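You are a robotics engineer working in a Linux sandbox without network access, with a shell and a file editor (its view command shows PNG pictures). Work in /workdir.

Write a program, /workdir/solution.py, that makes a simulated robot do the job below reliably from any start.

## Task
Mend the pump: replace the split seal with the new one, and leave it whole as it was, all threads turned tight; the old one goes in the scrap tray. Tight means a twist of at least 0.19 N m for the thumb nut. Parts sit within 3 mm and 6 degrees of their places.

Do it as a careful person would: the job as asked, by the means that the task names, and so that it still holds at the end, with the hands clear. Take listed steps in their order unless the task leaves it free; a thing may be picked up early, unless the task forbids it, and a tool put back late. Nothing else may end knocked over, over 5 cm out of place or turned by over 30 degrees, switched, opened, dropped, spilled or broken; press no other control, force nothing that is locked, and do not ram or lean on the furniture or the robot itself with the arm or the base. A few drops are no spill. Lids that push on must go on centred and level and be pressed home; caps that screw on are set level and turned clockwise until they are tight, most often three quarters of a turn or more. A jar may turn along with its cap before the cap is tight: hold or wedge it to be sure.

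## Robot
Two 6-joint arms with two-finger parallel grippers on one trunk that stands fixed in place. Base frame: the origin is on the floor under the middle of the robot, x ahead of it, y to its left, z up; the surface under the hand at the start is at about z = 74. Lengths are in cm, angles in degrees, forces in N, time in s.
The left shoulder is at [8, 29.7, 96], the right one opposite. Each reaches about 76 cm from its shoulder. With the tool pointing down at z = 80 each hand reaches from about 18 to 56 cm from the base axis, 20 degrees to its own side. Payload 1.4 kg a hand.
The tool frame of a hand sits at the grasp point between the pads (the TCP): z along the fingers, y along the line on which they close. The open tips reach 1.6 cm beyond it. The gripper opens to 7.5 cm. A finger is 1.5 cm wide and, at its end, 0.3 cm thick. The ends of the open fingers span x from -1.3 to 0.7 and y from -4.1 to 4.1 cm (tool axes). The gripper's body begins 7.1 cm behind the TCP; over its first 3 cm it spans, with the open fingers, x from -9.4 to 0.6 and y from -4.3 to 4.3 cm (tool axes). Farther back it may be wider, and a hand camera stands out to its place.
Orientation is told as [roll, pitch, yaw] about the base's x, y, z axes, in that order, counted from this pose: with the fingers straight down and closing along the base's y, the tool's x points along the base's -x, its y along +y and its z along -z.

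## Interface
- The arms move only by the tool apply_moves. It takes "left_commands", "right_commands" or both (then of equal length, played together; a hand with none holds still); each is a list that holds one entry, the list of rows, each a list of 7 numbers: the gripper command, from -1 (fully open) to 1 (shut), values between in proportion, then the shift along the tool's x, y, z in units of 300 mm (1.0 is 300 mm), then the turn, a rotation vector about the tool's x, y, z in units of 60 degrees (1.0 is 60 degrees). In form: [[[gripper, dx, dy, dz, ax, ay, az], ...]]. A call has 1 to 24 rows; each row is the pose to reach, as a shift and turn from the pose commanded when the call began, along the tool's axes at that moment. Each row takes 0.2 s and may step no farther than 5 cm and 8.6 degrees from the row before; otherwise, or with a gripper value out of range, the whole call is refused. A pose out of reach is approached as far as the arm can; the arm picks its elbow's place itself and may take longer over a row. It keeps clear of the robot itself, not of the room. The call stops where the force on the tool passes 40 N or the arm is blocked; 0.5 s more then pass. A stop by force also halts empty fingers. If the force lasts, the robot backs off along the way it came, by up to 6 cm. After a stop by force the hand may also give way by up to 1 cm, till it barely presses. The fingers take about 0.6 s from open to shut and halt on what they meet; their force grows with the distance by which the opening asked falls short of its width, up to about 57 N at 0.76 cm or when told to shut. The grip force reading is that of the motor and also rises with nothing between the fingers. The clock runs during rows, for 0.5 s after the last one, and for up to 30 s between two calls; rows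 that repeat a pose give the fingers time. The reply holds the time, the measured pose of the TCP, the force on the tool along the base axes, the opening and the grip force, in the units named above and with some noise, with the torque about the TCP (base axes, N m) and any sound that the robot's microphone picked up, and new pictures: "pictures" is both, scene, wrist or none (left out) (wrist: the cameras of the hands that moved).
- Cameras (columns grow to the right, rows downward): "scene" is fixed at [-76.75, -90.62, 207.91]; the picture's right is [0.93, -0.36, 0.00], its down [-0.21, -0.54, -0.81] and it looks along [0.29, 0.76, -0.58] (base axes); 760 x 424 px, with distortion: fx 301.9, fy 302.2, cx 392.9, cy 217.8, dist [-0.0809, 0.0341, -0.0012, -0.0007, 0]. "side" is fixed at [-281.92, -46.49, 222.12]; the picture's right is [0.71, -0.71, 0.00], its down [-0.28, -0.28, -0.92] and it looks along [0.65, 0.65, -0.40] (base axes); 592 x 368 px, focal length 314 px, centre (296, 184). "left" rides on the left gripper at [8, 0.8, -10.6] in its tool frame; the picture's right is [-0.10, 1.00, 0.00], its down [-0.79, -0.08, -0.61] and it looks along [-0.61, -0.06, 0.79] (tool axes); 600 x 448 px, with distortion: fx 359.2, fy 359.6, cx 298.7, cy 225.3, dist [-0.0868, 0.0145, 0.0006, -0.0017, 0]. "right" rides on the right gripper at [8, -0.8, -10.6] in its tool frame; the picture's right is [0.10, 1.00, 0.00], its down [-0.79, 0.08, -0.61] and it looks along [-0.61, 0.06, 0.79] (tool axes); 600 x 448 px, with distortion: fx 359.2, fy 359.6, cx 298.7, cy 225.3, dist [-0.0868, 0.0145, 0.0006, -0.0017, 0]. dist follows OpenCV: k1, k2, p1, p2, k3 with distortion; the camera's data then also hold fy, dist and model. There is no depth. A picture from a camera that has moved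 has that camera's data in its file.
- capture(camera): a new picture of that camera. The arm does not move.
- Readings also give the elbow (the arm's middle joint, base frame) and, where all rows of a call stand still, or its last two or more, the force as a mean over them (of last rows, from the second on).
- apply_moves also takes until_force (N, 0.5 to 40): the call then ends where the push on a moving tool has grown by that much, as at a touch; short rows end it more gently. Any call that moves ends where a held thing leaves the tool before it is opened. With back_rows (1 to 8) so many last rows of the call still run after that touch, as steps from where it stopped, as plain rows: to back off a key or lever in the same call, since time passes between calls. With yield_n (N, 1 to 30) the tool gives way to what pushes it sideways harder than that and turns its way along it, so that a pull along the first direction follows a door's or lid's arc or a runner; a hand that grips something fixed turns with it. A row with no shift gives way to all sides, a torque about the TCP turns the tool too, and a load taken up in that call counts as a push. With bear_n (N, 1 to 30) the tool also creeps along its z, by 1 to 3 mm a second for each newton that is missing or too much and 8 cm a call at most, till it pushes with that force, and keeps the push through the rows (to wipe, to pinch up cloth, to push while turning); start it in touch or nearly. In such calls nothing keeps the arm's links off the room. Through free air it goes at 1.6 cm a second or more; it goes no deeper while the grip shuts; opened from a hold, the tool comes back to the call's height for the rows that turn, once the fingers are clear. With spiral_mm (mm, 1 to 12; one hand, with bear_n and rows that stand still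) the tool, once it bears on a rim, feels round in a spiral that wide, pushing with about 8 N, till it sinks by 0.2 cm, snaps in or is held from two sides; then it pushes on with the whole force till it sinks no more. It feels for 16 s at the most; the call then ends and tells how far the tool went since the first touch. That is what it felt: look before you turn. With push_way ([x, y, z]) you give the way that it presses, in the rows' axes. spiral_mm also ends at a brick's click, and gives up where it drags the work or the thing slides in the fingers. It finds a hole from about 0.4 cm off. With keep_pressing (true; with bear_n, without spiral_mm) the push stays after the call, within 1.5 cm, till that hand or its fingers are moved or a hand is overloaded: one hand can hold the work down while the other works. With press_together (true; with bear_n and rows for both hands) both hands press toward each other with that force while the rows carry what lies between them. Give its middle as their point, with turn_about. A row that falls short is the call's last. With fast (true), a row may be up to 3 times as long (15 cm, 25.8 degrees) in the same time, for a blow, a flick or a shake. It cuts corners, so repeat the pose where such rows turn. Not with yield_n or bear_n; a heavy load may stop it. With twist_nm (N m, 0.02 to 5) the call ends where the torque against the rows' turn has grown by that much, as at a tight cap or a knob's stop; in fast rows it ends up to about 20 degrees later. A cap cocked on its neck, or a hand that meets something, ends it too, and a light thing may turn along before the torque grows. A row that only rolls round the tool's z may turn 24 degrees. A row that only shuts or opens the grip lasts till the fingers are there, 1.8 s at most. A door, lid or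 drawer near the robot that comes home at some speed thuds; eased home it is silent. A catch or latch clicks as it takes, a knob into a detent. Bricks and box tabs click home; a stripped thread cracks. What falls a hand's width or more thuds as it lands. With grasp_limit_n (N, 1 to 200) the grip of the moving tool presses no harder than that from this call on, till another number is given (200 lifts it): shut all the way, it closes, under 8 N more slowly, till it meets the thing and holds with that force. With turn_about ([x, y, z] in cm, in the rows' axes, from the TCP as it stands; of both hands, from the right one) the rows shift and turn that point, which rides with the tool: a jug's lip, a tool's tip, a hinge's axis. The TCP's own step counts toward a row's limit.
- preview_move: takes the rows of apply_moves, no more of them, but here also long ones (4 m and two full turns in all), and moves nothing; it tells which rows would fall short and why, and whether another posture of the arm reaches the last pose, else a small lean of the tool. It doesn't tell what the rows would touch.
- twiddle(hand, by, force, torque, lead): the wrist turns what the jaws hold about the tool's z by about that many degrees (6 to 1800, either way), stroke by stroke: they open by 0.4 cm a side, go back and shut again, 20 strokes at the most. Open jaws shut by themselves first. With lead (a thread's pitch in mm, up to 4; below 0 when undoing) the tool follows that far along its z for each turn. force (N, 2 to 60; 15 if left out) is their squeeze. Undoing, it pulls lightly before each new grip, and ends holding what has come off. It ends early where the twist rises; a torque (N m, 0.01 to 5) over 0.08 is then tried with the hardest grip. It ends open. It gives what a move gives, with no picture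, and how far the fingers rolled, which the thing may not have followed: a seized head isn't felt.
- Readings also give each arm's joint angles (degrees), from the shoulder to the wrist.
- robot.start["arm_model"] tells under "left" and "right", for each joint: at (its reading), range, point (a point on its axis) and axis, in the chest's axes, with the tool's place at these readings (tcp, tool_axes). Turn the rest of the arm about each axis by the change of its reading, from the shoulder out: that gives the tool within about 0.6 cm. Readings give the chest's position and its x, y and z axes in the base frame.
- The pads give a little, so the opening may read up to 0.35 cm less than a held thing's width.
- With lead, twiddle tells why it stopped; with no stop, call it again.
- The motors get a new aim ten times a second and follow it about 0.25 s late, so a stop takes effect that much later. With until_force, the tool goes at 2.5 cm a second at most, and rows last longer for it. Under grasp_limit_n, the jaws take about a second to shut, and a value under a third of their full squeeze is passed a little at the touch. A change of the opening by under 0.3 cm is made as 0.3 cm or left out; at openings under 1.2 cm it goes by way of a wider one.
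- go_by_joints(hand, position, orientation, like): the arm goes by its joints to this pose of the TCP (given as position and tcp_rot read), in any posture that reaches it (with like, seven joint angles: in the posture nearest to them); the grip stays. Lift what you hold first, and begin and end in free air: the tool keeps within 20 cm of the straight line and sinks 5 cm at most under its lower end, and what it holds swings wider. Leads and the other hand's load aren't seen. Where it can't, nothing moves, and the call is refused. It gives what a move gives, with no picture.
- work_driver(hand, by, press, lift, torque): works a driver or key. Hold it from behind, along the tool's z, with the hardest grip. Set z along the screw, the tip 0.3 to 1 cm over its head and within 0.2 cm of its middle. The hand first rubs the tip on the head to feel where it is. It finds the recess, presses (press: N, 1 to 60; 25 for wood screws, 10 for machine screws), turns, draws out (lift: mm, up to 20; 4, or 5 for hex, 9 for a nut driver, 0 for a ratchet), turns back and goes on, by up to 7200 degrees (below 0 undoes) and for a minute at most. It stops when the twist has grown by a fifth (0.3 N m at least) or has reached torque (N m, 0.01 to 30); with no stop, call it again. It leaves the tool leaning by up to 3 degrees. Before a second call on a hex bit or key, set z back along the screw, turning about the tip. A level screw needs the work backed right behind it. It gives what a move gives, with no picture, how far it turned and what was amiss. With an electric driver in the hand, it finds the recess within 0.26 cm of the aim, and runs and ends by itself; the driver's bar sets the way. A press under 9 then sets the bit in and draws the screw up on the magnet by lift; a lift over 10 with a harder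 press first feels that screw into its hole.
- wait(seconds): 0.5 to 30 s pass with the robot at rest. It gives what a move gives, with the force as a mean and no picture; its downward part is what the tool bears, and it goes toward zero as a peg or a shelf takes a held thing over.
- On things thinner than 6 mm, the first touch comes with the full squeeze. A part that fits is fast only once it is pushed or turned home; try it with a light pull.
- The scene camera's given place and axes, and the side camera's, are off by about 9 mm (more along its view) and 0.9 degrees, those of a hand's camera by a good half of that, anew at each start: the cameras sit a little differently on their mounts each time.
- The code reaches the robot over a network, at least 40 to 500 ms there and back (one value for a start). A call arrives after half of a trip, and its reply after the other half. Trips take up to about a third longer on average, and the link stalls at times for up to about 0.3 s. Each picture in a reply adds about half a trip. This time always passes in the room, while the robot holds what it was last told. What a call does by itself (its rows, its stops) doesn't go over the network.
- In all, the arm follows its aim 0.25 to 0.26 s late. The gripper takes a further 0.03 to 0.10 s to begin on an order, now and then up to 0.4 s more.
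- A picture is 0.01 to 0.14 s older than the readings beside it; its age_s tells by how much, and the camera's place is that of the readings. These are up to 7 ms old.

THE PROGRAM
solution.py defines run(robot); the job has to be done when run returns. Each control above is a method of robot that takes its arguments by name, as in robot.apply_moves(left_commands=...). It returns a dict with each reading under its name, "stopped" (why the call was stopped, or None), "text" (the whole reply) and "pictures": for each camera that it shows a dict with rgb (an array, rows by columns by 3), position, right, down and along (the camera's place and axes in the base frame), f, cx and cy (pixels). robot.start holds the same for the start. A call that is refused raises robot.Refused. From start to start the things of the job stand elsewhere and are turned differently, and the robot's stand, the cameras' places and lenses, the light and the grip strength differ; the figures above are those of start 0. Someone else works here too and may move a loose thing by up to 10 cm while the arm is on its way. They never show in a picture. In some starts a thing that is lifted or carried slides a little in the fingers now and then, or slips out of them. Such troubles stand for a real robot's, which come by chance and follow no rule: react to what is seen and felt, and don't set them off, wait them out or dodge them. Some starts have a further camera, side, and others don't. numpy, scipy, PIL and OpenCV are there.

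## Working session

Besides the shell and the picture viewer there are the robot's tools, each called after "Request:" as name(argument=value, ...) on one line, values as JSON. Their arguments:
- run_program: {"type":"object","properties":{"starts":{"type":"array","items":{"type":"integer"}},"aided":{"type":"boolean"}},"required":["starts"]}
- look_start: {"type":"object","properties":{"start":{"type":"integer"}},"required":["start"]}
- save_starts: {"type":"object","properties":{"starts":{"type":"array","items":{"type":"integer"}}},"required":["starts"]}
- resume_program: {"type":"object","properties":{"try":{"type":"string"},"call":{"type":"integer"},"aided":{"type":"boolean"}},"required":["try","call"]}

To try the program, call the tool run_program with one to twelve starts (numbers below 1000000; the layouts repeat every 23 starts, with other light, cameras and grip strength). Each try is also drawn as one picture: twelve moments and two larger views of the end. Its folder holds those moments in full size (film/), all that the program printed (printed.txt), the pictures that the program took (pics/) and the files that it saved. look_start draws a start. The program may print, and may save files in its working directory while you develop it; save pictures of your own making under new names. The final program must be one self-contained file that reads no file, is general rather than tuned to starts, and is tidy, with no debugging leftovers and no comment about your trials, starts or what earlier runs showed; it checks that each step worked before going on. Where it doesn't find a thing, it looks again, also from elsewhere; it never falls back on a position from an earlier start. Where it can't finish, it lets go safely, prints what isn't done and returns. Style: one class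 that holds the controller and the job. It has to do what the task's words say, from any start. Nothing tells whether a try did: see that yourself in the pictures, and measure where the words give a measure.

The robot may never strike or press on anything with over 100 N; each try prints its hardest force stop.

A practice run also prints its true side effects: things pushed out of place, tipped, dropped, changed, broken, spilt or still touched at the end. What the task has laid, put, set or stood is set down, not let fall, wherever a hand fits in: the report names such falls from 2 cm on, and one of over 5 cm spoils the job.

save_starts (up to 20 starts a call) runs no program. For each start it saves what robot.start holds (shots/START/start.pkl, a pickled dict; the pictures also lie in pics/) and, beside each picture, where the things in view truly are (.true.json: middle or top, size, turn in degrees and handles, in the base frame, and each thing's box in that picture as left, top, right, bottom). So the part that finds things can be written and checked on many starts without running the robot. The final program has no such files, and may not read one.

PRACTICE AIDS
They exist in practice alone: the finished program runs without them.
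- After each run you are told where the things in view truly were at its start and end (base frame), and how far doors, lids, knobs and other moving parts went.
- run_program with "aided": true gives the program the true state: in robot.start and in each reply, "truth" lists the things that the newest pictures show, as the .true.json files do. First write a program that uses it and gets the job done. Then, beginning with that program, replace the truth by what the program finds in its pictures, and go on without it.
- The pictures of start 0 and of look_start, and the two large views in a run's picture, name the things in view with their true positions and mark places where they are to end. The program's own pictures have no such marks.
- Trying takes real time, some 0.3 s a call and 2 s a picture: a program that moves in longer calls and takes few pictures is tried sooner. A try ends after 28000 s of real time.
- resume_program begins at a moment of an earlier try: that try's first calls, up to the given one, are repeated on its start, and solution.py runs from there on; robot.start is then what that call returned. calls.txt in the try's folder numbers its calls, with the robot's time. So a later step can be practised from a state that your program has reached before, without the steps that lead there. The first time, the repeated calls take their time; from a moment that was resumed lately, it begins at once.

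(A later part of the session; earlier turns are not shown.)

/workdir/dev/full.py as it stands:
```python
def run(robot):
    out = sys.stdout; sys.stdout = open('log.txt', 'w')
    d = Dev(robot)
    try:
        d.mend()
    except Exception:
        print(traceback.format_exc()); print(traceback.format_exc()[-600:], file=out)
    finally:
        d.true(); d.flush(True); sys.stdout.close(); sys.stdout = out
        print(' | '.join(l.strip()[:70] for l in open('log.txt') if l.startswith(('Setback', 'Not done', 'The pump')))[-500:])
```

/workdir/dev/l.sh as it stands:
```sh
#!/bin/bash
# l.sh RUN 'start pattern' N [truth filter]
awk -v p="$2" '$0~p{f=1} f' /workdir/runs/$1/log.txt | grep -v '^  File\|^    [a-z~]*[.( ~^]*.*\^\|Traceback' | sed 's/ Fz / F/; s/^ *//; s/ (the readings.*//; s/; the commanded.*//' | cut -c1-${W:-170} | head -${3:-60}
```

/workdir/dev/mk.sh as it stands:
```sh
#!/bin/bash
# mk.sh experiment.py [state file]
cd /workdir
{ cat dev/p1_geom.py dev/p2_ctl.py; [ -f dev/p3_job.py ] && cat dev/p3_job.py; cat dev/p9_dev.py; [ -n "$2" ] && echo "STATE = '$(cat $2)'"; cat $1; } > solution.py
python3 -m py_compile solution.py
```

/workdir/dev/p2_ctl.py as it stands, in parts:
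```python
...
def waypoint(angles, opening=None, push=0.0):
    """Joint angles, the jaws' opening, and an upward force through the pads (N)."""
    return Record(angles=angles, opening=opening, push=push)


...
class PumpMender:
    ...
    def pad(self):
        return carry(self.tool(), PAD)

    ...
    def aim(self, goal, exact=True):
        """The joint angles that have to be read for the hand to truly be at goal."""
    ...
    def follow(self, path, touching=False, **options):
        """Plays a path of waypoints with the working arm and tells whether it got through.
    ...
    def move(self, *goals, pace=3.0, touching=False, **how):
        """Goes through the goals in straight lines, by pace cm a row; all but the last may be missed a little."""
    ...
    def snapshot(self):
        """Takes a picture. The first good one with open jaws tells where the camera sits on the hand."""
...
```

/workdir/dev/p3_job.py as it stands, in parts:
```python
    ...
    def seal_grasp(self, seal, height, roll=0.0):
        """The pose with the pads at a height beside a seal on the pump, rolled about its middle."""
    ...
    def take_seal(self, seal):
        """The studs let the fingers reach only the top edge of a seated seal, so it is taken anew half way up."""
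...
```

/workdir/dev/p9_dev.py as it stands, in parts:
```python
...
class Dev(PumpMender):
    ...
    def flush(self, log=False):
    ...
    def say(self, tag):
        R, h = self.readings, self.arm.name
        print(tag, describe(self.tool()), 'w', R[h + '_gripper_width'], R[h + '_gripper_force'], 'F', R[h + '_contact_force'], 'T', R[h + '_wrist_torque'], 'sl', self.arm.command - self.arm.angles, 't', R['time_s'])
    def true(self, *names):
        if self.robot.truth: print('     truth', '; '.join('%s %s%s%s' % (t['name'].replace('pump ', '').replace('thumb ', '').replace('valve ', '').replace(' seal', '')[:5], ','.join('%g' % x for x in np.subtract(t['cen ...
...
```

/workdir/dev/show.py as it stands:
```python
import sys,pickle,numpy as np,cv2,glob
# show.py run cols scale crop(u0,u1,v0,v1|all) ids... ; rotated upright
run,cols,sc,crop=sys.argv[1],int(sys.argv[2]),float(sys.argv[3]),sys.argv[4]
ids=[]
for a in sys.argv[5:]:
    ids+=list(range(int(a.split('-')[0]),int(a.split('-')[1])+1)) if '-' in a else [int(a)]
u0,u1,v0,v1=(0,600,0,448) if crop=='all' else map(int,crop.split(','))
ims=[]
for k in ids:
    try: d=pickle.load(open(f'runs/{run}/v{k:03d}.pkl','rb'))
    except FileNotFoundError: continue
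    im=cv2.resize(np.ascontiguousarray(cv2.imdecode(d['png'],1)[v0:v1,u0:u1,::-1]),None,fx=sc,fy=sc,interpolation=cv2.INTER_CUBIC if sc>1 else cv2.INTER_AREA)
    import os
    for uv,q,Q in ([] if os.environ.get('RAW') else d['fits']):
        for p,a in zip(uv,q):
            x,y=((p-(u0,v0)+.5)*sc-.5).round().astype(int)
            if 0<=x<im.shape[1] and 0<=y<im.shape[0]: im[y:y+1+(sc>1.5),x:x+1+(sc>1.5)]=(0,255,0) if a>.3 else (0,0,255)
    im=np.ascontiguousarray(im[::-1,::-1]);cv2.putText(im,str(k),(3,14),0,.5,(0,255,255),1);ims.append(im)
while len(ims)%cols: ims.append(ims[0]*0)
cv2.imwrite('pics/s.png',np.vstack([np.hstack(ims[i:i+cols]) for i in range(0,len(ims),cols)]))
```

Request:
resume_program(try="036_start10", call=163, aided=true)

```text
start 10: the program ran to its end; ended at 399 s after 26 calls; force stops 0; side effects: none; picture: runs/040_start10/film.png
truly, at the start (base frame, cm): new seal middle [58.9, 8.7, 75.3], turned 143.0 degrees; pump cylinder middle [49.0, 21.0, 82.2], turned -90.0 degrees; pump piston middle [49.0, 21.0, 85.0], turned -90.0 degrees; stroke spacer middle [49.0, 21.0, 82.2], turned -90.0 degrees; guide bush middle [49.0, 21.0, 86.0], turned -90.0 degrees; pump yoke middle [49.0, 21.0, 86.9], turned -90.0 degrees; thumb nut middle [49.0, 25.5, 88.2], turned -90.0 degrees; thumb nut middle [49.0, 16.5, 88.2], turned -90.0 degrees; split seal middle [49.0, 21.0, 78.5], turned -90.0 degrees; scrap tray top [58.0, -5.5, 75.2], turned -90.0 degrees; orange cloth middle [44.4, -27.3, 76.5], its own corners [[53.0, -24.8, 74.5], [51.2, -31.8, 74.5], [47.8, -31.5, 75.0], [38.3, -19.0, 74.5]], 26% lying open; cloth tray middle [46.0, -27.5, 75.2], turned -90.0 degrees; valve block middle [49.0, 21.0, 81.8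], turned -90.0 degrees; scrap tray middle [58.0, -5.5, 76.2], turned -90.0 degrees; service board middle [49.0, 21.0, 74.4], turned -90.0 degrees
truly, at the end (base frame, cm): new seal middle [58.9, 8.7, 75.3], turned 143.0 degrees; pump cylinder middle [40.4, 34.1, 78.0], turned -90.0 degrees; pump piston middle [40.4, 34.1, 80.8], turned -90.0 degrees; guide bush middle [40.5, 34.1, 81.8], turned -90.0 degrees; pump yoke middle [49.9, 38.1, 75.3], turned -90.0 degrees; thumb nut middle [40.2, 47.9, 75.6], turned -158.0 degrees; thumb nut middle [40.0, 41.9, 75.6], turned -37.0 degrees; split seal middle [39.4, 13.2, 75.3], turned -25.0 degrees; scrap tray top [58.0, -5.5, 75.2], turned -90.0 degrees; orange cloth middle [44.4, -27.3, 76.5], its own corners [[53.0, -24.8, 74.5], [51.2, -31.8, 74.5], [47.8, -31.5, 75.0], [38.3, -19.0, 74.5]], 26% lying open; cloth tray middle [46.0, -27.5, 75.2], turned -90.0 degrees; valve block middle [49.0, 21.0, 81.8], turned -90.0 degrees; service board middle [49.0, 21.0, 74.4], turned -90.0 degrees
truly, parts that move: pink mailer right outer wall turns from 90 (shut) to 0 (open) degrees: -0 at the start, -0 to -0 on the way, -0 at the end
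     truth new 9.9,-12.3,0.5; cylin -8.6,13.1,3.2; pisto -8.6,13.1,6 t1; yoke 0.9,17.1,0.5 y-90; nut -8.8,26.9,0.8; nut -9,20.9,0.8; split 1.2,0.2,4.9 t29; block 0,0,7 y-90
>> old seal: None -> board call 163 t 355.3 left
    on pump old seal 1.01 0.16 4.38 -4.25 31.54 -1.06 0.76 115 Fz -2.8 w 7.5 v65 r0.49/608
     truth new 9.9,-12.3,0.5; cylin -8.6,13.1,3.2; pisto -8.6,13.1,6 t1; yoke 0.9,17.1,0.5 y-90; nut -8.8,26.9,0.8; nut -9,20.9,0.8; split 1.2,0.2,4.9 t29; block 0,0,7 y-90
>> old seal: loose -> board call 165 t 357.4 left
    old seal 0.01 -0.01 4.48 -9.47 0.09 0.01 0.16 Fz 2.4 w 7.0 v69 r0.53/330
    on pump old seal 0.94 0.12 4.47 -4.04 28.74 -1.01 0.65 124 Fz 2.4 w 7.0 v69 r0.53/330
   [call 178 stopped: stopped in row 6 (left hand): the held thing left the tool; the commanded pose is now the measured one]
    held 1.9 0.35 16.11 -23.97 18.96 -89.22 0.65 Fz -2.7 w 4.29 v72 r0.63/339
     truth new 9.9,-12.3,0.5; cylin -8.6,13.1,3.2; pisto -8.6,13.1,6 t1; yoke 0.9,17.1,0.5 y-90; nut -8.8,26.9,0.8; nut -9,20.9,0.8; split 2.1,0.2,16.4 t23; block 0,0,7 y-90
>> old seal: hand -> board call 181 t 383.6 left
    held -9.56 -7.95 2.44 -12.26 1.03 -13.06 0.68 Fz 1.5 w 4.29 v73 r0.50/389
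    locate old seal -9.45 -7.82 -0.12 -0.01 0 -13.7 0.83 146 Fz -1.5 w 6.71 v74 r0.54/498
The pump is mended, and the old seal lies in the scrap tray.
     truth new 9.9,-12.3,0.5; cylin -8.6,13.1,3.2; pisto -8.6,13.1,6 t1; yoke 0.9,17.1,0.5 y-90; nut -8.8,26.9,0.8; nut -9,20.9,0.8; split -9.6,-7.8,0.5; block 0,0,7 y-90
```

```bash
cd /workdir && dev/mk.sh dev/full.py
```

```text
(no output)
```

Request:
run_program(starts=[1,15,10,3,5,7], aided=true)

```text
start 1: the program ran to its end; ended at 748 s after 435 calls; force stops 0; side effects: none; picture: runs/041_start1/film.png
truly, at the start (base frame, cm): new seal middle [44.6, -1.6, 75.3], turned 174.0 degrees; pump cylinder middle [39.0, 11.0, 82.2], turned -90.0 degrees; pump piston middle [39.0, 11.0, 85.0], turned -90.0 degrees; stroke spacer middle [39.0, 11.0, 82.2], turned -90.0 degrees; guide bush middle [39.0, 11.0, 86.0], turned -90.0 degrees; pump yoke middle [39.0, 11.0, 86.9], turned -90.0 degrees; thumb nut middle [39.0, 15.5, 88.2], turned -90.0 degrees; thumb nut middle [39.0, 6.5, 88.2], turned -90.0 degrees; split seal middle [39.0, 11.0, 78.5], turned -90.0 degrees; scrap tray top [48.0, -15.5, 75.2], turned -90.0 degrees; orange cloth middle [34.4, -37.3, 76.5], its own corners [[43.0, -34.8, 74.5], [41.2, -41.8, 74.5], [37.8, -41.5, 75.0], [28.3, -29.0, 74.5]], 26% lying open; cloth tray middle [36.0, -37.5, 75.2], turned -90.0 degrees; scrap tray middle [48.0, -15.5, 76.2], turned -90.0 degrees; valve block middle [39.0, 11.0, 81.8], turned -90.0 degrees; service board middle [39.0, 11.0, 74.4], turned -90.0 degrees; mailer leaflet middle [50.8, -36.1, 53.3], turned 0.0 degrees
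truly, at the end (base frame, cm): new seal middle [38.9, 11.1, 78.5], turned 108.0 degrees; pump cylinder middle [39.0, 11.1, 82.2], turned -90.0 degrees; pump piston middle [38.9, 11.1, 85.0], turned -90.0 degrees; stroke spacer middle [38.9, 11.1, 82.2], turned -90.0 degrees; guide bush middle [39.0, 11.1, 86.0], turned -90.0 degrees; pump yoke middle [38.9, 11.0, 86.9], turned -90.0 degrees; thumb nut middle [39.0, 15.5, 88.2], turned 170.0 degrees; thumb nut middle [39.0, 6.5, 88.2], turned -171.0 degrees; split seal middle [48.4, -15.2, 75.7], turned 17.0 degrees; scrap tray top [48.4, -15.4, 75.2], turned -90.0 degrees; orange cloth middle [34.4, -37.3, 76.5], its own corners [[43.0, -34.8, 74.5], [41.2, -41.8, 74.5], [37.8, -41.5, 75.0], [28.3, -29.0, 74.5]], 26% lying open; cloth tray middle [36.0, -37.5, 75.2], turned -90.0 degrees; valve block middle [39.0, 11.0, 81.8], turned -90.0 degrees; service board middle [39.0, 11.0, 74.4], turned -90.0 degrees; scrap tray middle [48.4, -15.4, 76.2], turned -90.0 degrees
truly, parts that move: pink mailer lid turns from 90 (shut) to 0 (open) degrees: -0 at the start, -0 to -0 on the way, -0 at the end; pink mailer left lid wing turns from 90 (shut) to 0 (open) degrees: 0 at the start, 0 to 0 on the way, 0 at the end; pink mailer right lid wing turns from 90 (shut) to 0 (open) degrees: 0 at the start, 0 to 0 on the way, 0 at the end
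The pump is mended, and the old seal lies in the scrap tray.

start 15: the program ran to its end; ended at 899 s after 539 calls; force stops 0; side effects: none; picture: runs/041_start15/film.png
truly, at the start (base frame, cm): new seal middle [39.0, -10.1, 75.3], turned -165.0 degrees; pump cylinder middle [39.0, 6.0, 82.2], turned -90.0 degrees; pump piston middle [39.0, 6.0, 85.0], turned -90.0 degrees; stroke spacer middle [39.0, 6.0, 82.2], turned -90.0 degrees; guide bush middle [39.0, 6.0, 86.0], turned -90.0 degrees; pump yoke middle [39.0, 6.0, 86.9], turned -90.0 degrees; thumb nut middle [39.0, 10.5, 88.2], turned -90.0 degrees; thumb nut middle [39.0, 1.5, 88.2], turned -90.0 degrees; split seal middle [39.0, 6.0, 78.5], turned -90.0 degrees; scrap tray top [48.0, -20.5, 75.2], turned -90.0 degrees; valve block middle [39.0, 6.0, 81.8], turned -90.0 degrees; service board middle [39.0, 6.0, 74.4], turned -90.0 degrees; scrap tray middle [48.0, -20.5, 76.2], turned -90.0 degrees; orange cloth middle [34.4, -42.3, 76.5], its own corners [[43.0, -39.8, 74.5], [41.2, -46.8, 74.5], [37.8, -46.5, 75.0], [28.3, -34.0, 74.5]], 26% lying open; pump leaflet middle [65.7, 4.1, 87.3], turned -90.0 degrees
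truly, at the end (base frame, cm): new seal middle [39.0, 6.1, 78.5], turned 158.0 degrees; pump cylinder middle [39.1, 6.0, 82.2], turned -91.0 degrees; pump piston middle [39.0, 6.0, 85.0], turned -91.0 degrees; stroke spacer middle [39.0, 6.0, 82.2], turned -91.0 degrees; guide bush middle [39.1, 6.0, 86.0], turned -91.0 degrees; pump yoke middle [39.1, 6.0, 86.9], turned -91.0 degrees; thumb nut middle [39.1, 10.5, 88.2], turned -115.0 degrees; thumb nut middle [39.0, 1.5, 88.2], turned -58.0 degrees; split seal middle [48.4, -20.8, 75.7], turned 1.0 degrees; scrap tray top [48.3, -20.6, 75.2], turned -90.0 degrees; orange cloth middle [34.4, -42.3, 76.5], its own corners [[43.0, -39.8, 74.5], [41.2, -46.8, 74.5], [37.8, -46.5, 75.0], [28.3, -34.0, 74.5]], 26% lying open; cloth tray middle [36.0, -42.5, 75.2], turned -90.0 degrees; scrap tray middle [48.3, -20.6, 76.2], turned -90.0 degrees; valve block middle [39.0, 6.0, 81.8], turned -91.0 degrees; service board middle [39.0, 6.0, 74.4], turned -90.0 degrees
truly, parts that move: pink mailer left lid wing turns from 90 (shut) to 0 (open) degrees: 0 at the start, 0 to 0 on the way, 0 at the end
Setback: the old seal slipped out of the fingers. | Setback: the yoke slipped out of the fingers. | The pump is mended, and the old seal lies in the scrap tray.

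start 10: the program ran to its end; ended at 1094 s after 611 calls; force stops 0; side effects: none; picture: runs/041_start10/film.png
truly, at the start (base frame, cm): new seal middle [58.9, 8.7, 75.3], turned 143.0 degrees; pump cylinder middle [49.0, 21.0, 82.2], turned -90.0 degrees; pump piston middle [49.0, 21.0, 85.0], turned -90.0 degrees; stroke spacer middle [49.0, 21.0, 82.2], turned -90.0 degrees; guide bush middle [49.0, 21.0, 86.0], turned -90.0 degrees; pump yoke middle [49.0, 21.0, 86.9], turned -90.0 degrees; thumb nut middle [49.0, 25.5, 88.2], turned -90.0 degrees; thumb nut middle [49.0, 16.5, 88.2], turned -90.0 degrees; split seal middle [49.0, 21.0, 78.5], turned -90.0 degrees; scrap tray top [58.0, -5.5, 75.2], turned -90.0 degrees; orange cloth middle [44.4, -27.3, 76.5], its own corners [[53.0, -24.8, 74.5], [51.2, -31.8, 74.5], [47.8, -31.5, 75.0], [38.3, -19.0, 74.5]], 26% lying open; cloth tray middle [46.0, -27.5, 75.2], turned -90.0 degrees; valve block middle [49.0, 21.0, 81.8], turned -90.0 degrees; scrap tray middle [58.0, -5.5, 76.2], turned -90.0 degrees; service board middle [49.0, 21.0, 74.4], turned -90.0 degrees
truly, at the end (base frame, cm): new seal middle [49.0, 21.0, 78.5], turned 146.0 degrees; pump cylinder middle [49.0, 21.0, 82.2], turned -90.0 degrees; pump piston middle [48.9, 21.0, 85.0], turned -90.0 degrees; stroke spacer middle [49.0, 21.0, 82.2], turned -90.0 degrees; guide bush middle [48.9, 21.0, 86.0], turned -89.0 degrees; pump yoke middle [49.0, 21.0, 86.9], turned -90.0 degrees; thumb nut middle [49.0, 25.5, 88.2], turned 138.0 degrees; thumb nut middle [49.0, 16.5, 88.2], turned 148.0 degrees; split seal middle [58.9, -5.5, 75.7], turned -53.0 degrees; scrap tray top [58.1, -5.8, 75.2], turned -91.0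 degrees; orange cloth middle [44.4, -27.3, 76.5], its own corners [[53.0, -24.8, 74.5], [51.2, -31.8, 74.5], [47.8, -31.5, 75.0], [38.3, -19.0, 74.5]], 26% lying open; cloth tray middle [46.0, -27.5, 75.2], turned -90.0 degrees; valve block middle [49.0, 21.0, 81.8], turned -90.0 degrees; service board middle [49.0, 21.0, 74.4], turned -90.0 degrees
truly, parts that move: pink mailer right outer wall turns from 90 (shut) to 0 (open) degrees: -0 at the start, -0 to -0 on the way, -0 at the end; pink mailer back wall turns from 90 (shut) to 0 (open) degrees: -0 at the start, -0 to -0 on the way, -0 at the end; pink mailer lid turns from 90 (shut) to 0 (open) degrees: -0 at the start, -0 to -0 on the way, -0 at the end
Setback: the old seal slipped out of the fingers. | Setback: the scrap tray is not where it was. | Setback: the old seal slipped out of the fingers. | The pump is mended, and the old seal lies in the scrap tray.

start 3: the program ran to its end; ended at 874 s after 504 calls; force stops 0; side effects: none; picture: runs/041_start3/film.png
truly, at the start (base frame, cm): new seal middle [52.9, -3.1, 75.3], turned -5.0 degrees; pump cylinder middle [44.0, 1.0, 82.2], turned -90.0 degrees; pump piston middle [44.0, 1.0, 85.0], turned -90.0 degrees; stroke spacer middle [44.0, 1.0, 82.2], turned -90.0 degrees; guide bush middle [44.0, 1.0, 86.0], turned -90.0 degrees; pump yoke middle [44.0, 1.0, 86.9], turned -90.0 degrees; thumb nut middle [44.0, 5.5, 88.2], turned -90.0 degrees; thumb nut middle [44.0, -3.5, 88.2], turned -90.0 degrees; split seal middle [44.0, 1.0, 78.5], turned -90.0 degrees; scrap tray top [53.0, -25.5, 75.2], turned -90.0 degrees; valve block middle [44.0, 1.0, 81.8], turned -90.0 degrees; service board middle [44.0, 1.0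, 74.4], turned -90.0 degrees; scrap tray middle [53.0, -25.5, 76.2], turned -90.0 degrees
truly, at the end (base frame, cm): new seal middle [43.9, 1.1, 78.5], turned -13.0 degrees; pump cylinder middle [44.0, 1.0, 82.2], turned -90.0 degrees; pump piston middle [43.9, 1.0, 85.0], turned -90.0 degrees; stroke spacer middle [43.9, 1.0, 82.2], turned -90.0 degrees; guide bush middle [43.9, 1.0, 86.0], turned -90.0 degrees; pump yoke middle [43.9, 1.0, 86.9], turned -90.0 degrees; thumb nut middle [44.0, 5.5, 88.2], turned 161.0 degrees; thumb nut middle [44.0, -3.5, 88.2], turned -132.0 degrees; split seal middle [53.5, -25.9, 75.7], turned -8.0 degrees; scrap tray top [53.2, -25.5, 75.2], turned -90.0 degrees; orange cloth middle [39.4, -47.3, 76.5], its own corners [[48.0, -44.8, 74.5], [46.2, -51.8, 74.5], [42.8, -51.5, 75.0], [33.3, -39.0, 74.5]], 26% lying open; cloth tray middle [41.0, -47.5, 75.2], turned -90.0 degrees; scrap tray middle [53.2, -25.5, 76.2], turned -90.0 degrees
truly, parts that move: pink mailer left front ear turns from 90 (shut) to 0 (open) degrees: -0 at the start, -0 to -0 on the way, -0 at the end; pink mailer front wall turns from 90 (shut) to 0 (open) degrees: 0 at the start, 0 to 0 on the way, 0 at the end; pink mailer right front ear turns from 90 (shut) to 0 (open) degrees: -0 at the start, -0 to -0 on the way, -0 at the end
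The pump is mended, and the old seal lies in the scrap tray.

start 5: the program ran to its end; ended at 1304 s after 695 calls; force stops 0; side effects: none; picture: runs/041_start5/film.png
truly, at the start (base frame, cm): new seal middle [48.2, -4.4, 75.3], turned -69.0 degrees; pump cylinder middle [49.0, 11.0, 82.2], turned -90.0 degrees; pump piston middle [49.0, 11.0, 85.0], turned -90.0 degrees; stroke spacer middle [49.0, 11.0, 82.2], turned -90.0 degrees; guide bush middle [49.0, 11.0, 86.0], turned -90.0 degrees; pump yoke middle [49.0, 11.0, 86.9], turned -90.0 degrees; thumb nut middle [49.0, 15.5, 88.2], turned -90.0 degrees; thumb nut middle [49.0, 6.5, 88.2], turned -90.0 degrees; split seal middle [49.0, 11.0, 78.5], turned -90.0 degrees; scrap tray top [58.0, -15.5, 75.2], turned -90.0 degrees; valve block middle [49.0, 11.0, 81.8], turned -90.0 degrees; service board middle [49.0, 11.0, 74.4], turned -90.0 degrees; scrap tray middle [58.0, -15.5, 76.2], turned -90.0 degrees; orange cloth middle [44.4, -37.4, 76.5], its own corners [[53.0, -34.8, 74.5], [51.2, -41.8, 74.5], [47.8, -41.5, 75.0], [38.3, -29.0, 74.5]], 26% lying open; cloth tray middle [46.0, -37.5, 75.2], turned -90.0 degrees
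truly, at the end (base frame, cm): new seal middle [49.0, 11.1, 78.5], turned 164.0 degrees; pump cylinder middle [49.0, 11.0, 82.2], turned -90.0 degrees; pump piston middle [49.0, 11.0, 85.0], turned -91.0 degrees; stroke spacer middle [49.0, 11.1, 82.2], turned -91.0 degrees; guide bush middle [49.0, 11.0, 86.0], turned -90.0 degrees; pump yoke middle [49.0, 11.0, 86.9], turned -90.0 degrees; thumb nut middle [49.1, 15.5, 88.2], turned 22.0 degrees; thumb nut middle [49.0, 6.5, 88.2], turned -128.0 degrees; split seal middle [59.3, -15.3, 75.7], turned -82.0 degrees; scrap tray top [58.3, -15.8, 75.2], turned -90.0 degrees; orange cloth middle [44.4, -37.4, 76.5], its own corners [[53.0, -34.8, 74.5], [51.2, -41.8, 74.5], [47.8, -41.5, 75.0], [38.3, -29.0, 74.5]], 26% lying open; cloth tray middle [46.0, -37.5, 75.2], turned -90.0 degrees; valve block middle [49.1, 11.0, 81.8], turned -90.0 degrees; service board middle [49.0, 11.0, 74.4], turned -90.0 degrees; scrap tray middle [58.3, -15.8, 76.2], turned -90.0 degrees
truly, parts that move: pink mailer front wall turns from 90 (shut) to 0 (open) degrees: 0 at the start, 0 to 0 on the way, 0 at the end; pink mailer right front ear turns from 90 (shut) to 0 (open) degrees: -0 at the start, -0 to -0 on the way, -0 at the end
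Setback: the old seal slipped out of the fingers. | Setback: the old seal slipped out of the fingers. | Setback: the new seal does not go home. | Setback: the nuts do not stay tight. | The pump is mended, and the old seal lies in the scrap tray.

start 7: the program ran to its end; ended at 423 s after 204 calls; force stops 1, the hardest at 40 N; side effects: none; picture: runs/041_start7/film.png
truly, at the start (base frame, cm): new seal middle [46.4, -9.7, 75.3], turned -166.0 degrees; pump cylinder middle [49.0, 6.0, 82.2], turned -90.0 degrees; pump piston middle [49.0, 6.0, 85.0], turned -90.0 degrees; stroke spacer middle [49.0, 6.0, 82.2], turned -90.0 degrees; guide bush middle [49.0, 6.0, 86.0], turned -90.0 degrees; pump yoke middle [49.0, 6.0, 86.9], turned -90.0 degrees; thumb nut middle [49.0, 10.5, 88.2], turned -90.0 degrees; thumb nut middle [49.0, 1.5, 88.2], turned -90.0 degrees; split seal middle [49.0, 6.0, 78.5], turned -90.0 degrees; scrap tray top [58.0, -20.5, 75.2], turned -90.0 degrees; valve block middle [49.0, 6.0, 81.8], turned -90.0 degrees; service board middle [49.0, 6.0, 74.4], turned -90.0 degrees; scrap tray middle [58.0, -20.5, 76.2], turned -90.0 degrees
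truly, at the end (base frame, cm): new seal middle [46.4, -9.7, 75.3], turned -166.0 degrees; pump cylinder middle [40.5, 19.0, 78.0], turned -89.0 degrees; pump piston middle [40.5, 19.0, 80.8], turned -90.0 degrees; stroke spacer middle [40.4, 19.0, 78.0], turned -90.0 degrees; guide bush middle [40.4, 19.0, 81.8], turned -91.0 degrees; pump yoke middle [50.0, 23.1, 75.3], turned -90.0 degrees; thumb nut middle [40.3, 32.7, 75.6], turned -86.0 degrees; thumb nut middle [39.7, 27.1, 75.6], turned -82.0 degrees; split seal middle [49.8, 5.8, 79.7], turned -87.0 degrees; scrap tray top [58.0, -20.5, 75.2], turned -90.0 degrees; valve block middle [49.0, 6.0, 81.8], turned -90.0 degrees; service board middle [49.0, 6.0, 74.4], turned -90.0 degrees; pump leaflet middle [76.0, 1.6, 87.3], turned -91.0 degrees; orange cloth middle [44.4, -42.4, 76.5], its own corners [[53.0, -39.8, 74.5], [51.2, -46.8, 74.5], [47.8, -46.5, 75.0], [38.3, -34.0, 74.5]], 26% lying open; scrap tray middle [58.0, -20.5, 76.2], turned -90.0 degrees; cloth tray middle [46.0, -42.5, 75.2], turned -90.0 degrees
Traceback (most recent call last):
  File "solution.py", line 1717, in run
    d.mend()
    ~~~~~~^^
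  File "solution.py", line 1604, in mend
    self.attempt(*steps[0][1:])
    ~~~~~~~~~~~~^^^^^^^^^^^^^^^
  File "solution.py", line 1666, in attempt
    r = super().attempt(*a); self.done += 1
  File "solution.py", line 1582, in attempt
    self.back_off()
    ~~~~~~~~~~~~~^^
  File "solution.py", line 1674, in back_off
    if self.fails > 2 or self.total > 7: raise RuntimeError('dev limit')
                                         ^^^^^^^^^^^^^^^^^^^^^^^^^^^^^^^
RuntimeError: dev limit

Setback: stopped in row 15 (left hand): the force on the tool passed i | Setback: the old seal slipped out of the fingers. | Setback: the old seal is not seen on the pump.
```

```bash
cd /workdir && for s in 7 5; do echo "=== $s"; W=140 dev/l.sh 041_start$s '>> old seal: pump' 62 | sed 's/truth.*; split/truth split/' | awk '/>> new seal/{exit} {print}'; done
```

```text
=== 7
>> old seal: pump -> board call 159 t 351.7 left
old seal -0.01 -0.03 3.16 0.68 0.48 0 0.7 F1.8 w 7.01 v73 r0.55/499
rock 0.21 -0.38 4.88 7 F-3.0 w 5.1 v75 r0.52/459
rock 0.08 -0.58 5.05 -7 F-6.6 w 5.1 v75 r0.52/459
rock 0.18 -0.37 5.14 7 F-4.5 w 5.1 v75 r0.52/459
rock 0.06 -0.6 5.34 -7 F-5.0 w 5.1 v75 r0.52/459
rock 0.17 -0.39 5.58 7 F-4.2 w 5.1 v75 r0.52/459
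old seal -0.04 -0.09 4.11 0.22 -0.09 -0.01 0.71 F-1.0 w 6.99 v76 r0.60/354
rock 0.06 -0.28 4.72 7 F-4.2 w 5.1 v77 r0.58/338
rock 0.16 -0.51 4.85 -7 F-3.4 w 5.1 v77 r0.58/338
[call 185 stopped: stopped in row 5 (left hand): the held thing left the tool
rock 0.25 -0.61 5.55 7 F2.1 w 4.78 v77 r0.58/338
rock 1.24 -1.22 7.26 -7 F0.6 w 4.75 v77 r0.58/338
held -0.06 -0.73 17.51 29.36 26.98 -88 0.35 F-2.0 w 4.75 v78 r0.59/325
truth split 0.8,-0.2,4.9
>> old seal: hand -> board call 188 t 397.2 left
[call 189 stopped: stopped in row 15 (left hand): the force on the tool passed its limit at 40 N
Setback: stopped in row 15 (left hand): the force on the tool passed its limit at 40 N
truth split 0.8,-0.2,4.9
Setback: the old seal slipped out of the fingers.
truth split 0.8,-0.2,4.9
truth split 0.8,-0.2,4.9
>> old seal: None -> board call 195 t 408.9 left
on pump old seal 0.84 -0.15 4.22 7.87 29.58 1.96 0.73 118 F-0.7 w 7.45 v82 r0.56/647
truth split 0.8,-0.2,4.9
>> old seal: loose -> board call 197 t 411.6 left
old seal -0.02 -0.04 4.11 1 -3.88 0 0.19 F1.8 w 6.96 v86 r0.60/357
on pump old seal 0.66 0.09 4.34 -0.95 31.53 -0.24 0.37 121 F1.8 w 6.96 v86 r0.60/357
Setback: the old seal is not seen on the pump.
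d.mend()
self.attempt(*steps[0][1:])
r = super().attempt(*a); self.done += 1
self.back_off()
if self.fails > 2 or self.total > 7: raise RuntimeError('dev limit')
RuntimeError: dev limit

truth split 0.8,-0.2,4.9
=== 5
>> old seal: pump -> board call 131 t 316.8 left
old seal 0 0 3.19 -0.52 -0.1 0 0.62 F1.4 w 7.04 v59 r0.48/449
v61 reg False q 0.38 n 435 step [ 0.02  0.03 -0.05  0.1  -0.1  -0.05]
v61 reg False q 0.37 n 438 step [ 0.02  0.07 -0.02  0.32 -0.18 -0.16]
strained -0.05 -0.13 0.01 -0.72 0.42 0.29 0.4 F4.4 w 7.04 v61 X0.37/438
rock 0.26 -0.53 5.01 7 F-3.1 w 5.09 v61 X0.37/438
rock -0.09 -0.79 5.32 -7 F-2.3 w 5.09 v61 X0.37/438
rock 0.07 -0.5 5.31 7 F-4.7 w 5.09 v61 X0.37/438
rock -0.05 -0.76 5.65 -7 F-4.2 w 5.09 v61 X0.37/438
rock 0.11 -0.52 5.7 7 F-4.8 w 5.09 v61 X0.37/438
rock -0.06 -0.73 6.03 -7 F-3.7 w 5.09 v61 X0.37/438
old seal 0 0.1 4.35 0.82 -0.39 0 0.59 F-1.0 w 6.99 v62 r0.46/309
rock -0.08 -0.45 4.83 7 F-3.7 w 5.11 v63 r0.40/313
rock 0.02 -0.65 5.1 -7 F-2.5 w 5.11 v63 r0.40/313
rock 0.22 -0.48 5.37 7 F-5.4 w 4.92 v63 r0.40/313
[call 159 stopped: stopped in row 1 (left hand): the held thing left the tool
rock 0.21 -0.66 5.43 -7 F0.1 w 4.99 v63 r0.40/313
[call 160 stopped: stopped in row 3 (left hand): the held thing left the tool
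rock 1.38 -0.99 7.09 0 F-0.4 w 4.85 v63 r0.40/313
Setback: the old seal slipped out of the fingers.
truth split 1.4,-0.
truth split 1.4,-0.
>> old seal: None -> board call 165 t 371.4 left
on pump old seal 1.15 -0.18 4.41 8.57 31.77 2.14 0.66 117 F0.9 w 7.5 v66 r0.56/697
truth split 1.4,-0.
>> old seal: loose -> board call 167 t 375.2 left
old seal -0.02 -0.01 4.66 -2.29 -0.15 0 0.15 F1.6 w 7.0 v70 r0.43/302
on pump old seal 1.13 -0.13 4.55 6.9 28.65 1.72 0.65 107 F1.6 w 7.0 v70 r0.43/302
[call 180 stopped: stopped in row 7 (left hand): the held thing left the tool
Setback: the old seal slipped out of the fingers.
truth split 0.9,0,4
truth split 0.9,0,4
>> old seal: None -> board call 186 t 410.3 left
on pump old seal 0.83 -0.14 4.16 1.83 30.42 0.46 0.72 123 F-0.3 w 7.5 v75 r0.59/696
truth split 0.9,0,4
>> old seal: loose -> board call 188 t 414.6 left
old seal -0.04 -0.03 4.33 -7.04 3.26 0.26 0.18 F1.3 w 7.0 v79 r0.48/329
on pump old seal 0.57 0.02 4.54 1.2 30.67 0.3 0.54 127 F1.3 w 7.0 v79 r0.48/329
[call 201 stopped: stopped in row 7 (left hand): the held thing left the tool
held 2.26 -0.08 15.93 -21.9 25.36 -88.01 0.51 F-2.4 w 4.2 v82 r0.55/276
truth split 2.5,-0.
>> old seal: hand -> board call 204 t 445.2 left
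held -11.17 -7.18 2.93 -15.29 7.74 -40.69 0.54 F0.3 w 4.2 v83 r0.52/312
locate old seal -10.25 -7.47 -0.01 0.09 0.33 -42.03 0.76 145 F-1.4 w 6.69 v84 r0.54/307
truth split -10.3,-
```

```bash
cd /workdir && for s in 15 10 1 3; do echo "=== $s"; W=140 dev/l.sh 041_start$s '>> old seal: pump' 50 | sed 's/truth.*; split/truth split/' | awk '/>> new seal/{exit} {print}'; done
```

```text
=== 15
>> old seal: pump -> board call 128 t 269.4 left
old seal -0.01 0.01 3.21 0.2 0.24 -0.02 0.69 F1.5 w 6.99 v58 r0.55/475
rock 0.13 -0.61 4.91 7 F-2.4 w 5.1 v60 r0.50/447
rock -0.11 -0.81 5.05 -7 F-5.2 w 5.1 v60 r0.50/447
rock 0.13 -0.6 5.25 7 F-2.4 w 5.1 v60 r0.50/447
rock -0.14 -0.85 5.47 -7 F-4.6 w 5.1 v60 r0.50/447
rock 0.17 -0.61 5.76 7 F-3.6 w 5.08 v60 r0.50/447
old seal -0.05 -0.03 4.28 0.54 0.33 0 0.71 F-1.1 w 6.99 v61 r0.61/318
rock 0.05 -0.49 4.81 7 F-2.8 w 5.1 v62 r0.60/303
rock 0.01 -0.75 4.97 -7 F-2.1 w 5.1 v62 r0.60/303
[call 154 stopped: stopped in row 3 (left hand): the held thing left the tool
rock 0.78 -1.4 6.34 7 F0.4 w 4.83 v62 r0.60/303
rock 1.15 -1.49 7.75 -7 F-1.5 w 4.83 v62 r0.60/303
held -0.12 -0.5 17.6 21.44 21.88 -88.4 0.52 F-2.2 w 4.83 v63 r0.57/303
truth split 1.1,-0.8
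>> old seal: hand -> board call 157 t 304.4 left
Setback: the old seal slipped out of the fingers.
truth split 1.1,-0.8
truth split 1.1,-0.8
>> old seal: None -> board call 163 t 315.4 left
on pump old seal 0.91 -0.68 4.41 18.46 23.32 -0.86 0.82 68 F-3.3 w 7.51 v66 r0.59/253
truth split 1.1,-0.8
>> old seal: loose -> board call 165 t 320.6 left
old seal 0.04 0.01 4.58 9.43 0.32 -0.03 0.19 F1.1 w 6.99 v70 r0.58/314
on pump old seal 0.9 -0.72 4.25 21.47 22 -0.09 0.52 94 F1.1 w 6.99 v70 r0.58/314
[call 178 stopped: stopped in row 7 (left hand): the held thing left the tool
held 1.67 -0.53 16.26 -2.91 35.89 -84.01 0.44 F-2.4 w 4.29 v73 r0.57/264
truth split 2.1,-0.8
>> old seal: hand -> board call 181 t 343.7 left
held -6.05 -10.14 2.7 -17.29 4.06 36.15 0.64 F0.9 w 4.29 v74 r0.61/364
locate old seal -6.2 -9.47 0.03 -0.31 0.33 35.52 0.82 141 F-1.5 w 6.7 v75 r0.64/469
truth split -6.2,-9.
=== 10
>> old seal: pump -> board call 129 t 294.3 left
old seal 0 -0.01 3.16 -0.11 -0.13 0 0.66 F0.7 w 6.95 v57 r0.54/483
rock 0.21 -0.3 4.97 7 F-4.5 w 5.1 v59 r0.47/454
rock 0.02 -0.44 4.99 -7 F-7.0 w 5.1 v59 r0.47/454
rock 0.06 -0.29 5.18 7 F-4.0 w 5.1 v59 r0.47/454
rock 0.01 -0.47 5.26 -7 F-5.8 w 5.1 v59 r0.47/454
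rock 0.06 -0.31 5.49 7 F-5.4 w 5.1 v59 r0.47/454
rock -0.02 -0.44 5.57 -7 F-5.8 w 5.1 v59 r0.47/454
rock 0.06 -0.34 5.9 7 F-4.9 w 5.1 v59 r0.47/454
old seal -0.04 -0.02 4.4 0.74 -0.1 0.01 0.7 F-0.5 w 7.0 v60 r0.56/300
rock -0.03 -0.44 5 7 F-3.3 w 5.1 v61 r0.57/314
rock 0.07 -0.57 5.05 -7 F-5.1 w 5.1 v61 r0.57/314
[call 157 stopped: stopped in row 5 (left hand): the held thing left the tool
rock 0.23 -0.7 6.05 7 F0.0 w 4.71 v61 r0.57/314
rock 0.32 -0.66 7.16 -7 F-0.8 w 4.71 v61 r0.57/314
held 0.07 -0.17 15.93 0.68 0.59 -90.22 0.26 F-2.8 w 4.71 v62 r0.63/314
truth split 0.4,0,4.
>> old seal: hand -> board call 160 t 342.6 left
Setback: the old seal slipped out of the fingers.
truth split 0.4,0,4.
truth split 0.4,0,4.
>> old seal: None -> board call 165 t 352.8 left
on pump old seal 0.2 0 4.36 3.17 28.92 0.54 0.62 118 F-1.7 w 7.5 v65 r0.52/637
truth split 0.4,0,4.
>> old seal: loose -> board call 167 t 355.3 left
old seal 0.03 0.02 3.68 10.41 0.57 -0.04 0.21 F1.0 w 7.0 v69 r0.57/307
on pump old seal 0.17 -0.12 4.29 2 27.41 0.34 0.54 114 F1.0 w 7.0 v69 r0.57/307
[call 180 stopped: stopped in row 5 (left hand): the held thing left the tool
held 1.94 0.09 16.46 -21.39 22.2 -87.57 0.56 F2.0 w 4.22 v72 r0.62/314
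truth split 2.2,0,16
>> old seal: hand -> board call 183 t 384.6 left
held -10 -7.74 2 -14.04 4.65 -28.35 0.59 F2.5 w 4.22 v73 r0.59/251
locate old seal -9.59 -7.9 -0.08 0.08 0.17 -29.23 0.79 144 F-1.9 w 6.73 v74 r0.55/399
truth split -9.7,-7.
=== 1
>> old seal: pump -> board call 130 t 274.8 left
old seal -0.01 -0.02 3.15 -0.16 -0.37 0 0.69 F1.5 w 6.98 v57 r0.56/477
rock 0.18 -0.48 4.86 7 F-2.0 w 5.11 v59 r0.51/436
rock -0.04 -0.59 4.95 -7 F-4.1 w 5.11 v59 r0.51/436
rock 0.15 -0.5 5.34 7 F-2.4 w 5.11 v59 r0.51/436
rock 0 -0.59 5.46 -7 F-5.1 w 5.11 v59 r0.51/436
[call 147 stopped: stopped in row 5 (left hand): the held thing left the tool
rock 0.75 -0.78 6.45 7 F0.4 w 4.45 v59 r0.51/436
held -0.1 0.2 14.92 -0.15 2.01 -90.44 0.83 F-1.4 w 4.45 v60 r0.58/299
truth split -0.1,0
>> old seal: hand -> board call 149 t 298.5 left
held -3.79 -11.97 2.32 -0.33 0.15 58.07 0.81 F0.6 w 4.45 v61 r0.53/186
locate old seal -3.66 -11.76 -0.02 -0.15 0.12 58.34 0.82 144 F-2.2 w 6.67 v62 r0.63/306
truth split -3.7,-
=== 3
>> old seal: pump -> board call 141 t 300.2 left
old seal 0 0.03 3.25 -0.11 0.43 -0.03 0.63 F0.8 w 6.99 v64 r0.48/475
rock 0.16 -0.54 5.06 7 F-2.5 w 5.07 v66 r0.38/454
rock -0.11 -0.78 5.4 -7 F-3.8 w 5.07 v66 r0.38/454
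rock 0.15 -0.54 5.6 7 F-3.4 w 5.07 v66 r0.38/454
rock -0.1 -0.8 5.95 -7 F-4.5 w 5.07 v66 r0.38/454
old seal 0.01 0.09 4.32 1.14 -0.91 0.07 0.64 F-0.9 w 6.96 v67 r0.41/337
v68 reg False q 0.38 n 317 step [-0.    0.01  0.05  0.14 -0.03 -0.2 ]
rock 0.05 -0.82 5 7 F-3.7 w 5.1 v68 r0.44/312
rock 0 -0.99 5.32 -7 F-4.0 w 5.1 v68 r0.44/312
[call 166 stopped: stopped in row 3 (left hand): the held thing left the tool
rock 0.64 -1.36 6.93 7 F0.6 w 4.62 v68 r0.44/312
held -0.07 0.74 15.45 0.06 3.93 -90.19 0.72 F-2.1 w 4.62 v69 r0.55/304
truth split -0.
>> old seal: hand -> board call 168 t 336.5 left
held -7.33 -7.9 2.27 -0.71 -0.7 22.82 0.76 F0.3 w 4.62 v70 r0.43/325
locate old seal -7.25 -8.05 -0.04 -0.14 -0.04 22.85 0.78 145 F-2.1 w 6.72 v71 r0.43/432
truth split -7.
```

```bash
cd /workdir && python3 dev/lg.py 041_start7 181 188; cat dev/lg.py; ls runs/041_start7/state*
```

```text
182 7 [-0.68  0.25 -1.11 -0.7  -0.76  0.04] q [ 27.2  53.1  67.4  49.8  70.6 -62.1] p [49.06, 5.8, 80.22] [-0.2, -21.6, -90.9] F [0.9, -0.2, 1.1] T [-0.04, 0.04, -0.02]
183 3 [-0.59  0.4  -0.59  6.33 -1.91 -2.3 ] q [ 26.   60.9  52.3  63.3  67.8 -63. ] p [49.26, 5.97, 80.36] [-7.2, -21.3, -88.3] F [-6.0, 2.7, -4.2] T [0.05, -0.15, 0.01]
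184 5 [ -1.02   0.47  -1.29 -16.3    0.06   6.25] q [ 28.2  46.9  79.2  37.7  73.4 -61.5] p [49.1, 5.76, 80.42] [7.1, -22.0, -93.5] F [5.6, -1.9, -3.4] T [-0.02, 0.14, 0.01]
185 5 [ 0.84 -0.88  0.85 16.3  -0.07 -6.25] q [ 26.2  60.6  50.9  64.4  67.8 -63.1] p [49.44, 5.65, 81.18] [-6.6, -21.6, -88.9] F [-2.9, 1.1, 2.1] T [0.01, -0.05, -0.01]
186 5 [ -1.75   0.67  -2.24 -16.35  -2.27   5.95] q [ 28.1  44.8  77.9  37.7  73.  -61.4] p [50.14, 5.07, 82.8] [10.2, -23.8, -94.6] F [3.4, -1.6, 0.6] T [-0.04, 0.06, -0.08]
187 7 [-2.22  0.2  -7.53 11.85  1.84 -4.11] q [ 26.8  50.7  45.4  74.7  69.9 -62.7] p [49.11, 5.93, 91.74] [-0.8, -22.0, -91.0] F [-9.7, 4.2, -2.0] T [-0.02, -0.02, 0.05]
import sys,pickle,numpy as np
np.set_printoptions(precision=2,suppress=True,linewidth=220)
start,L=pickle.load(open(f'runs/{sys.argv[1]}/log.pkl','rb'))
a,b=int(sys.argv[2]),int(sys.argv[3]); h=sys.argv[4] if len(sys.argv)>4 else 'left'
for i,(k,kw,r) in enumerate(L,1):
    if a<=i<=b and k!='capture':
        rows=np.array(kw[h+'_commands'][0])
        print(i,len(rows),rows[-1,1:]*(30,30,30,60,60,60),'q',np.array(r[h+'_joint angles'])[[0,1,3,4,5,6]],'p',r[h+'_position'],r[h+'_tcp_rot'],'F',r[h+'_contact_force'],'T',r[h+'_wrist_torque'])
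runs/041_start7/state_117.txt
runs/041_start7/state_124.txt
runs/041_start7/state_13.txt
runs/041_start7/state_134.txt
runs/041_start7/state_141.txt
runs/041_start7/state_151.txt
runs/041_start7/state_159.txt
runs/041_start7/state_188.txt
runs/041_start7/state_195.txt
runs/041_start7/state_197.txt
runs/041_start7/state_3.txt
runs/041_start7/state_50.txt
runs/041_start7/state_58.txt
runs/041_start7/state_7.txt
```

```bash
cd /workdir && python3 dev/show.py 041_start7 2 1 all 77 78 86 82
```

```text
(no output)
```

View /workdir/pics/s.png

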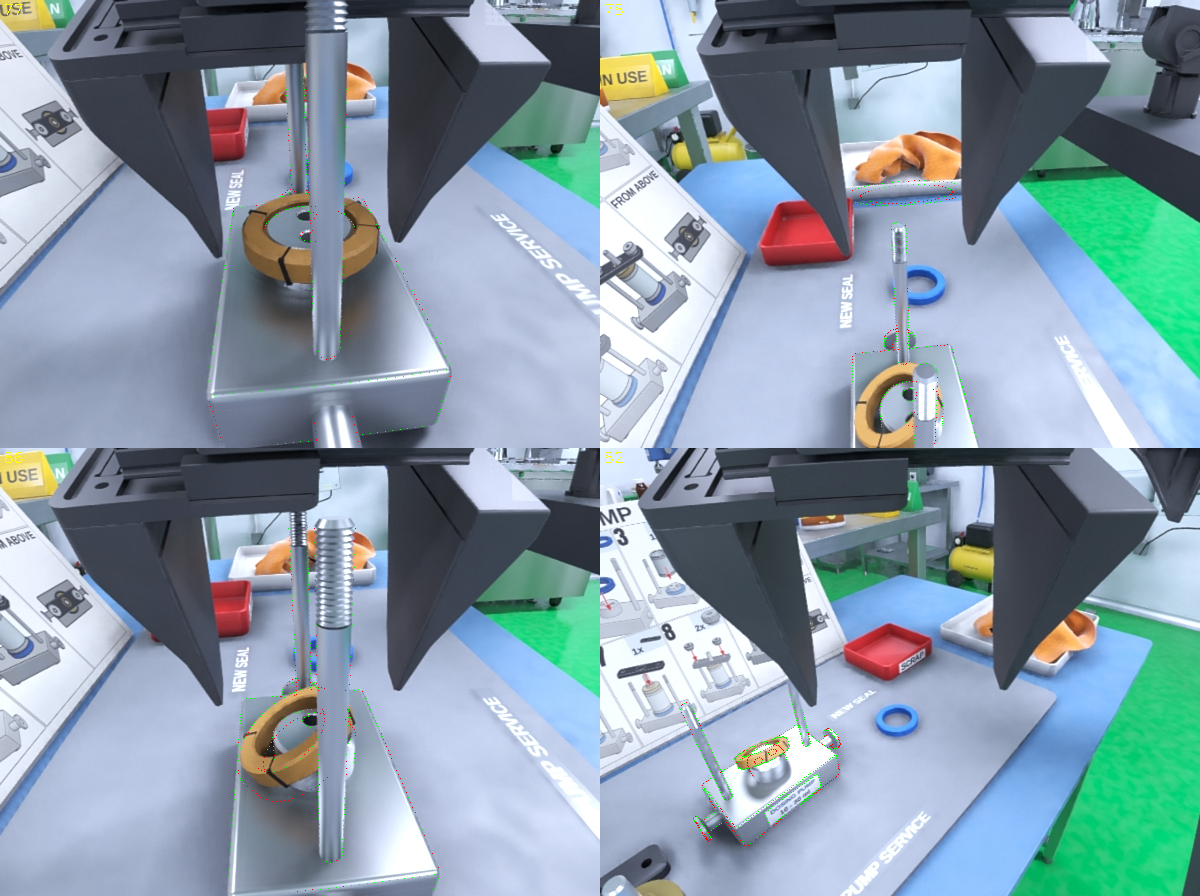

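```bash
cd /workdir && python3 dev/lg.py 041_start7 188 191; cat > dev/x_rel.py <<'E'
class X(Dev):
    stage = 0
    def rock_seal(self, seal, top):
        self.stage += 1
        if self.stage == 1: return super().rock_seal(seal, top)
        for count in range(12):
            start, roll = self.pad()[2], 7 * (-1) ** count
            ok = self.follow([waypoint(self.aim(self.seal_grasp(seal, start, roll)), push=4 + count // 3)] * 3, True)
            self.snapshot(); self.say('rock'); self.true('split', 'block')
            if not ok: break
        for k in range(2):
            self.robot.wait(seconds=0.5); self.snapshot(); self.say('wait'); self.true('split', 'block')
        for z in (0, 0.5, 1, 2):
            self.move(self.seal_grasp(seal, 5.6 + z), pace=0.5, touching=True); self.snapshot(); self.say('up'); self.true('split', 'block')
        raise RuntimeError
def run(robot):
    d = X(robot)
    try: d.take_seal(d.old_seal)
    except RuntimeError: pass
    d.flush(True)
E
dev/mk.sh dev/x_rel.py runs/041_start7/state_159.txt
```

```text
189 15 [ -0.82  -9.8   17.73 -24.84 -16.14 -41.45] q [ 43.5  36.5 116.9 -12.4  89.2   0.6] p [38.97, -1.67, 76.55] [-1.3, -38.9, -42.7] F [0.9, 0.0, -0.8] T [-0.02, 0.0, 0.01]
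190 3 [-2.71 -0.02 -2.7  -0.15 -0.83 -0.18] q [ 43.6  31.9 116.1  -6.8  89.3   0.8] p [38.84, -1.62, 79.28] [-1.4, -38.7, -42.5] F [-0.4, 1.6, -2.7] T [-0.08, -0.08, -0.09]
```

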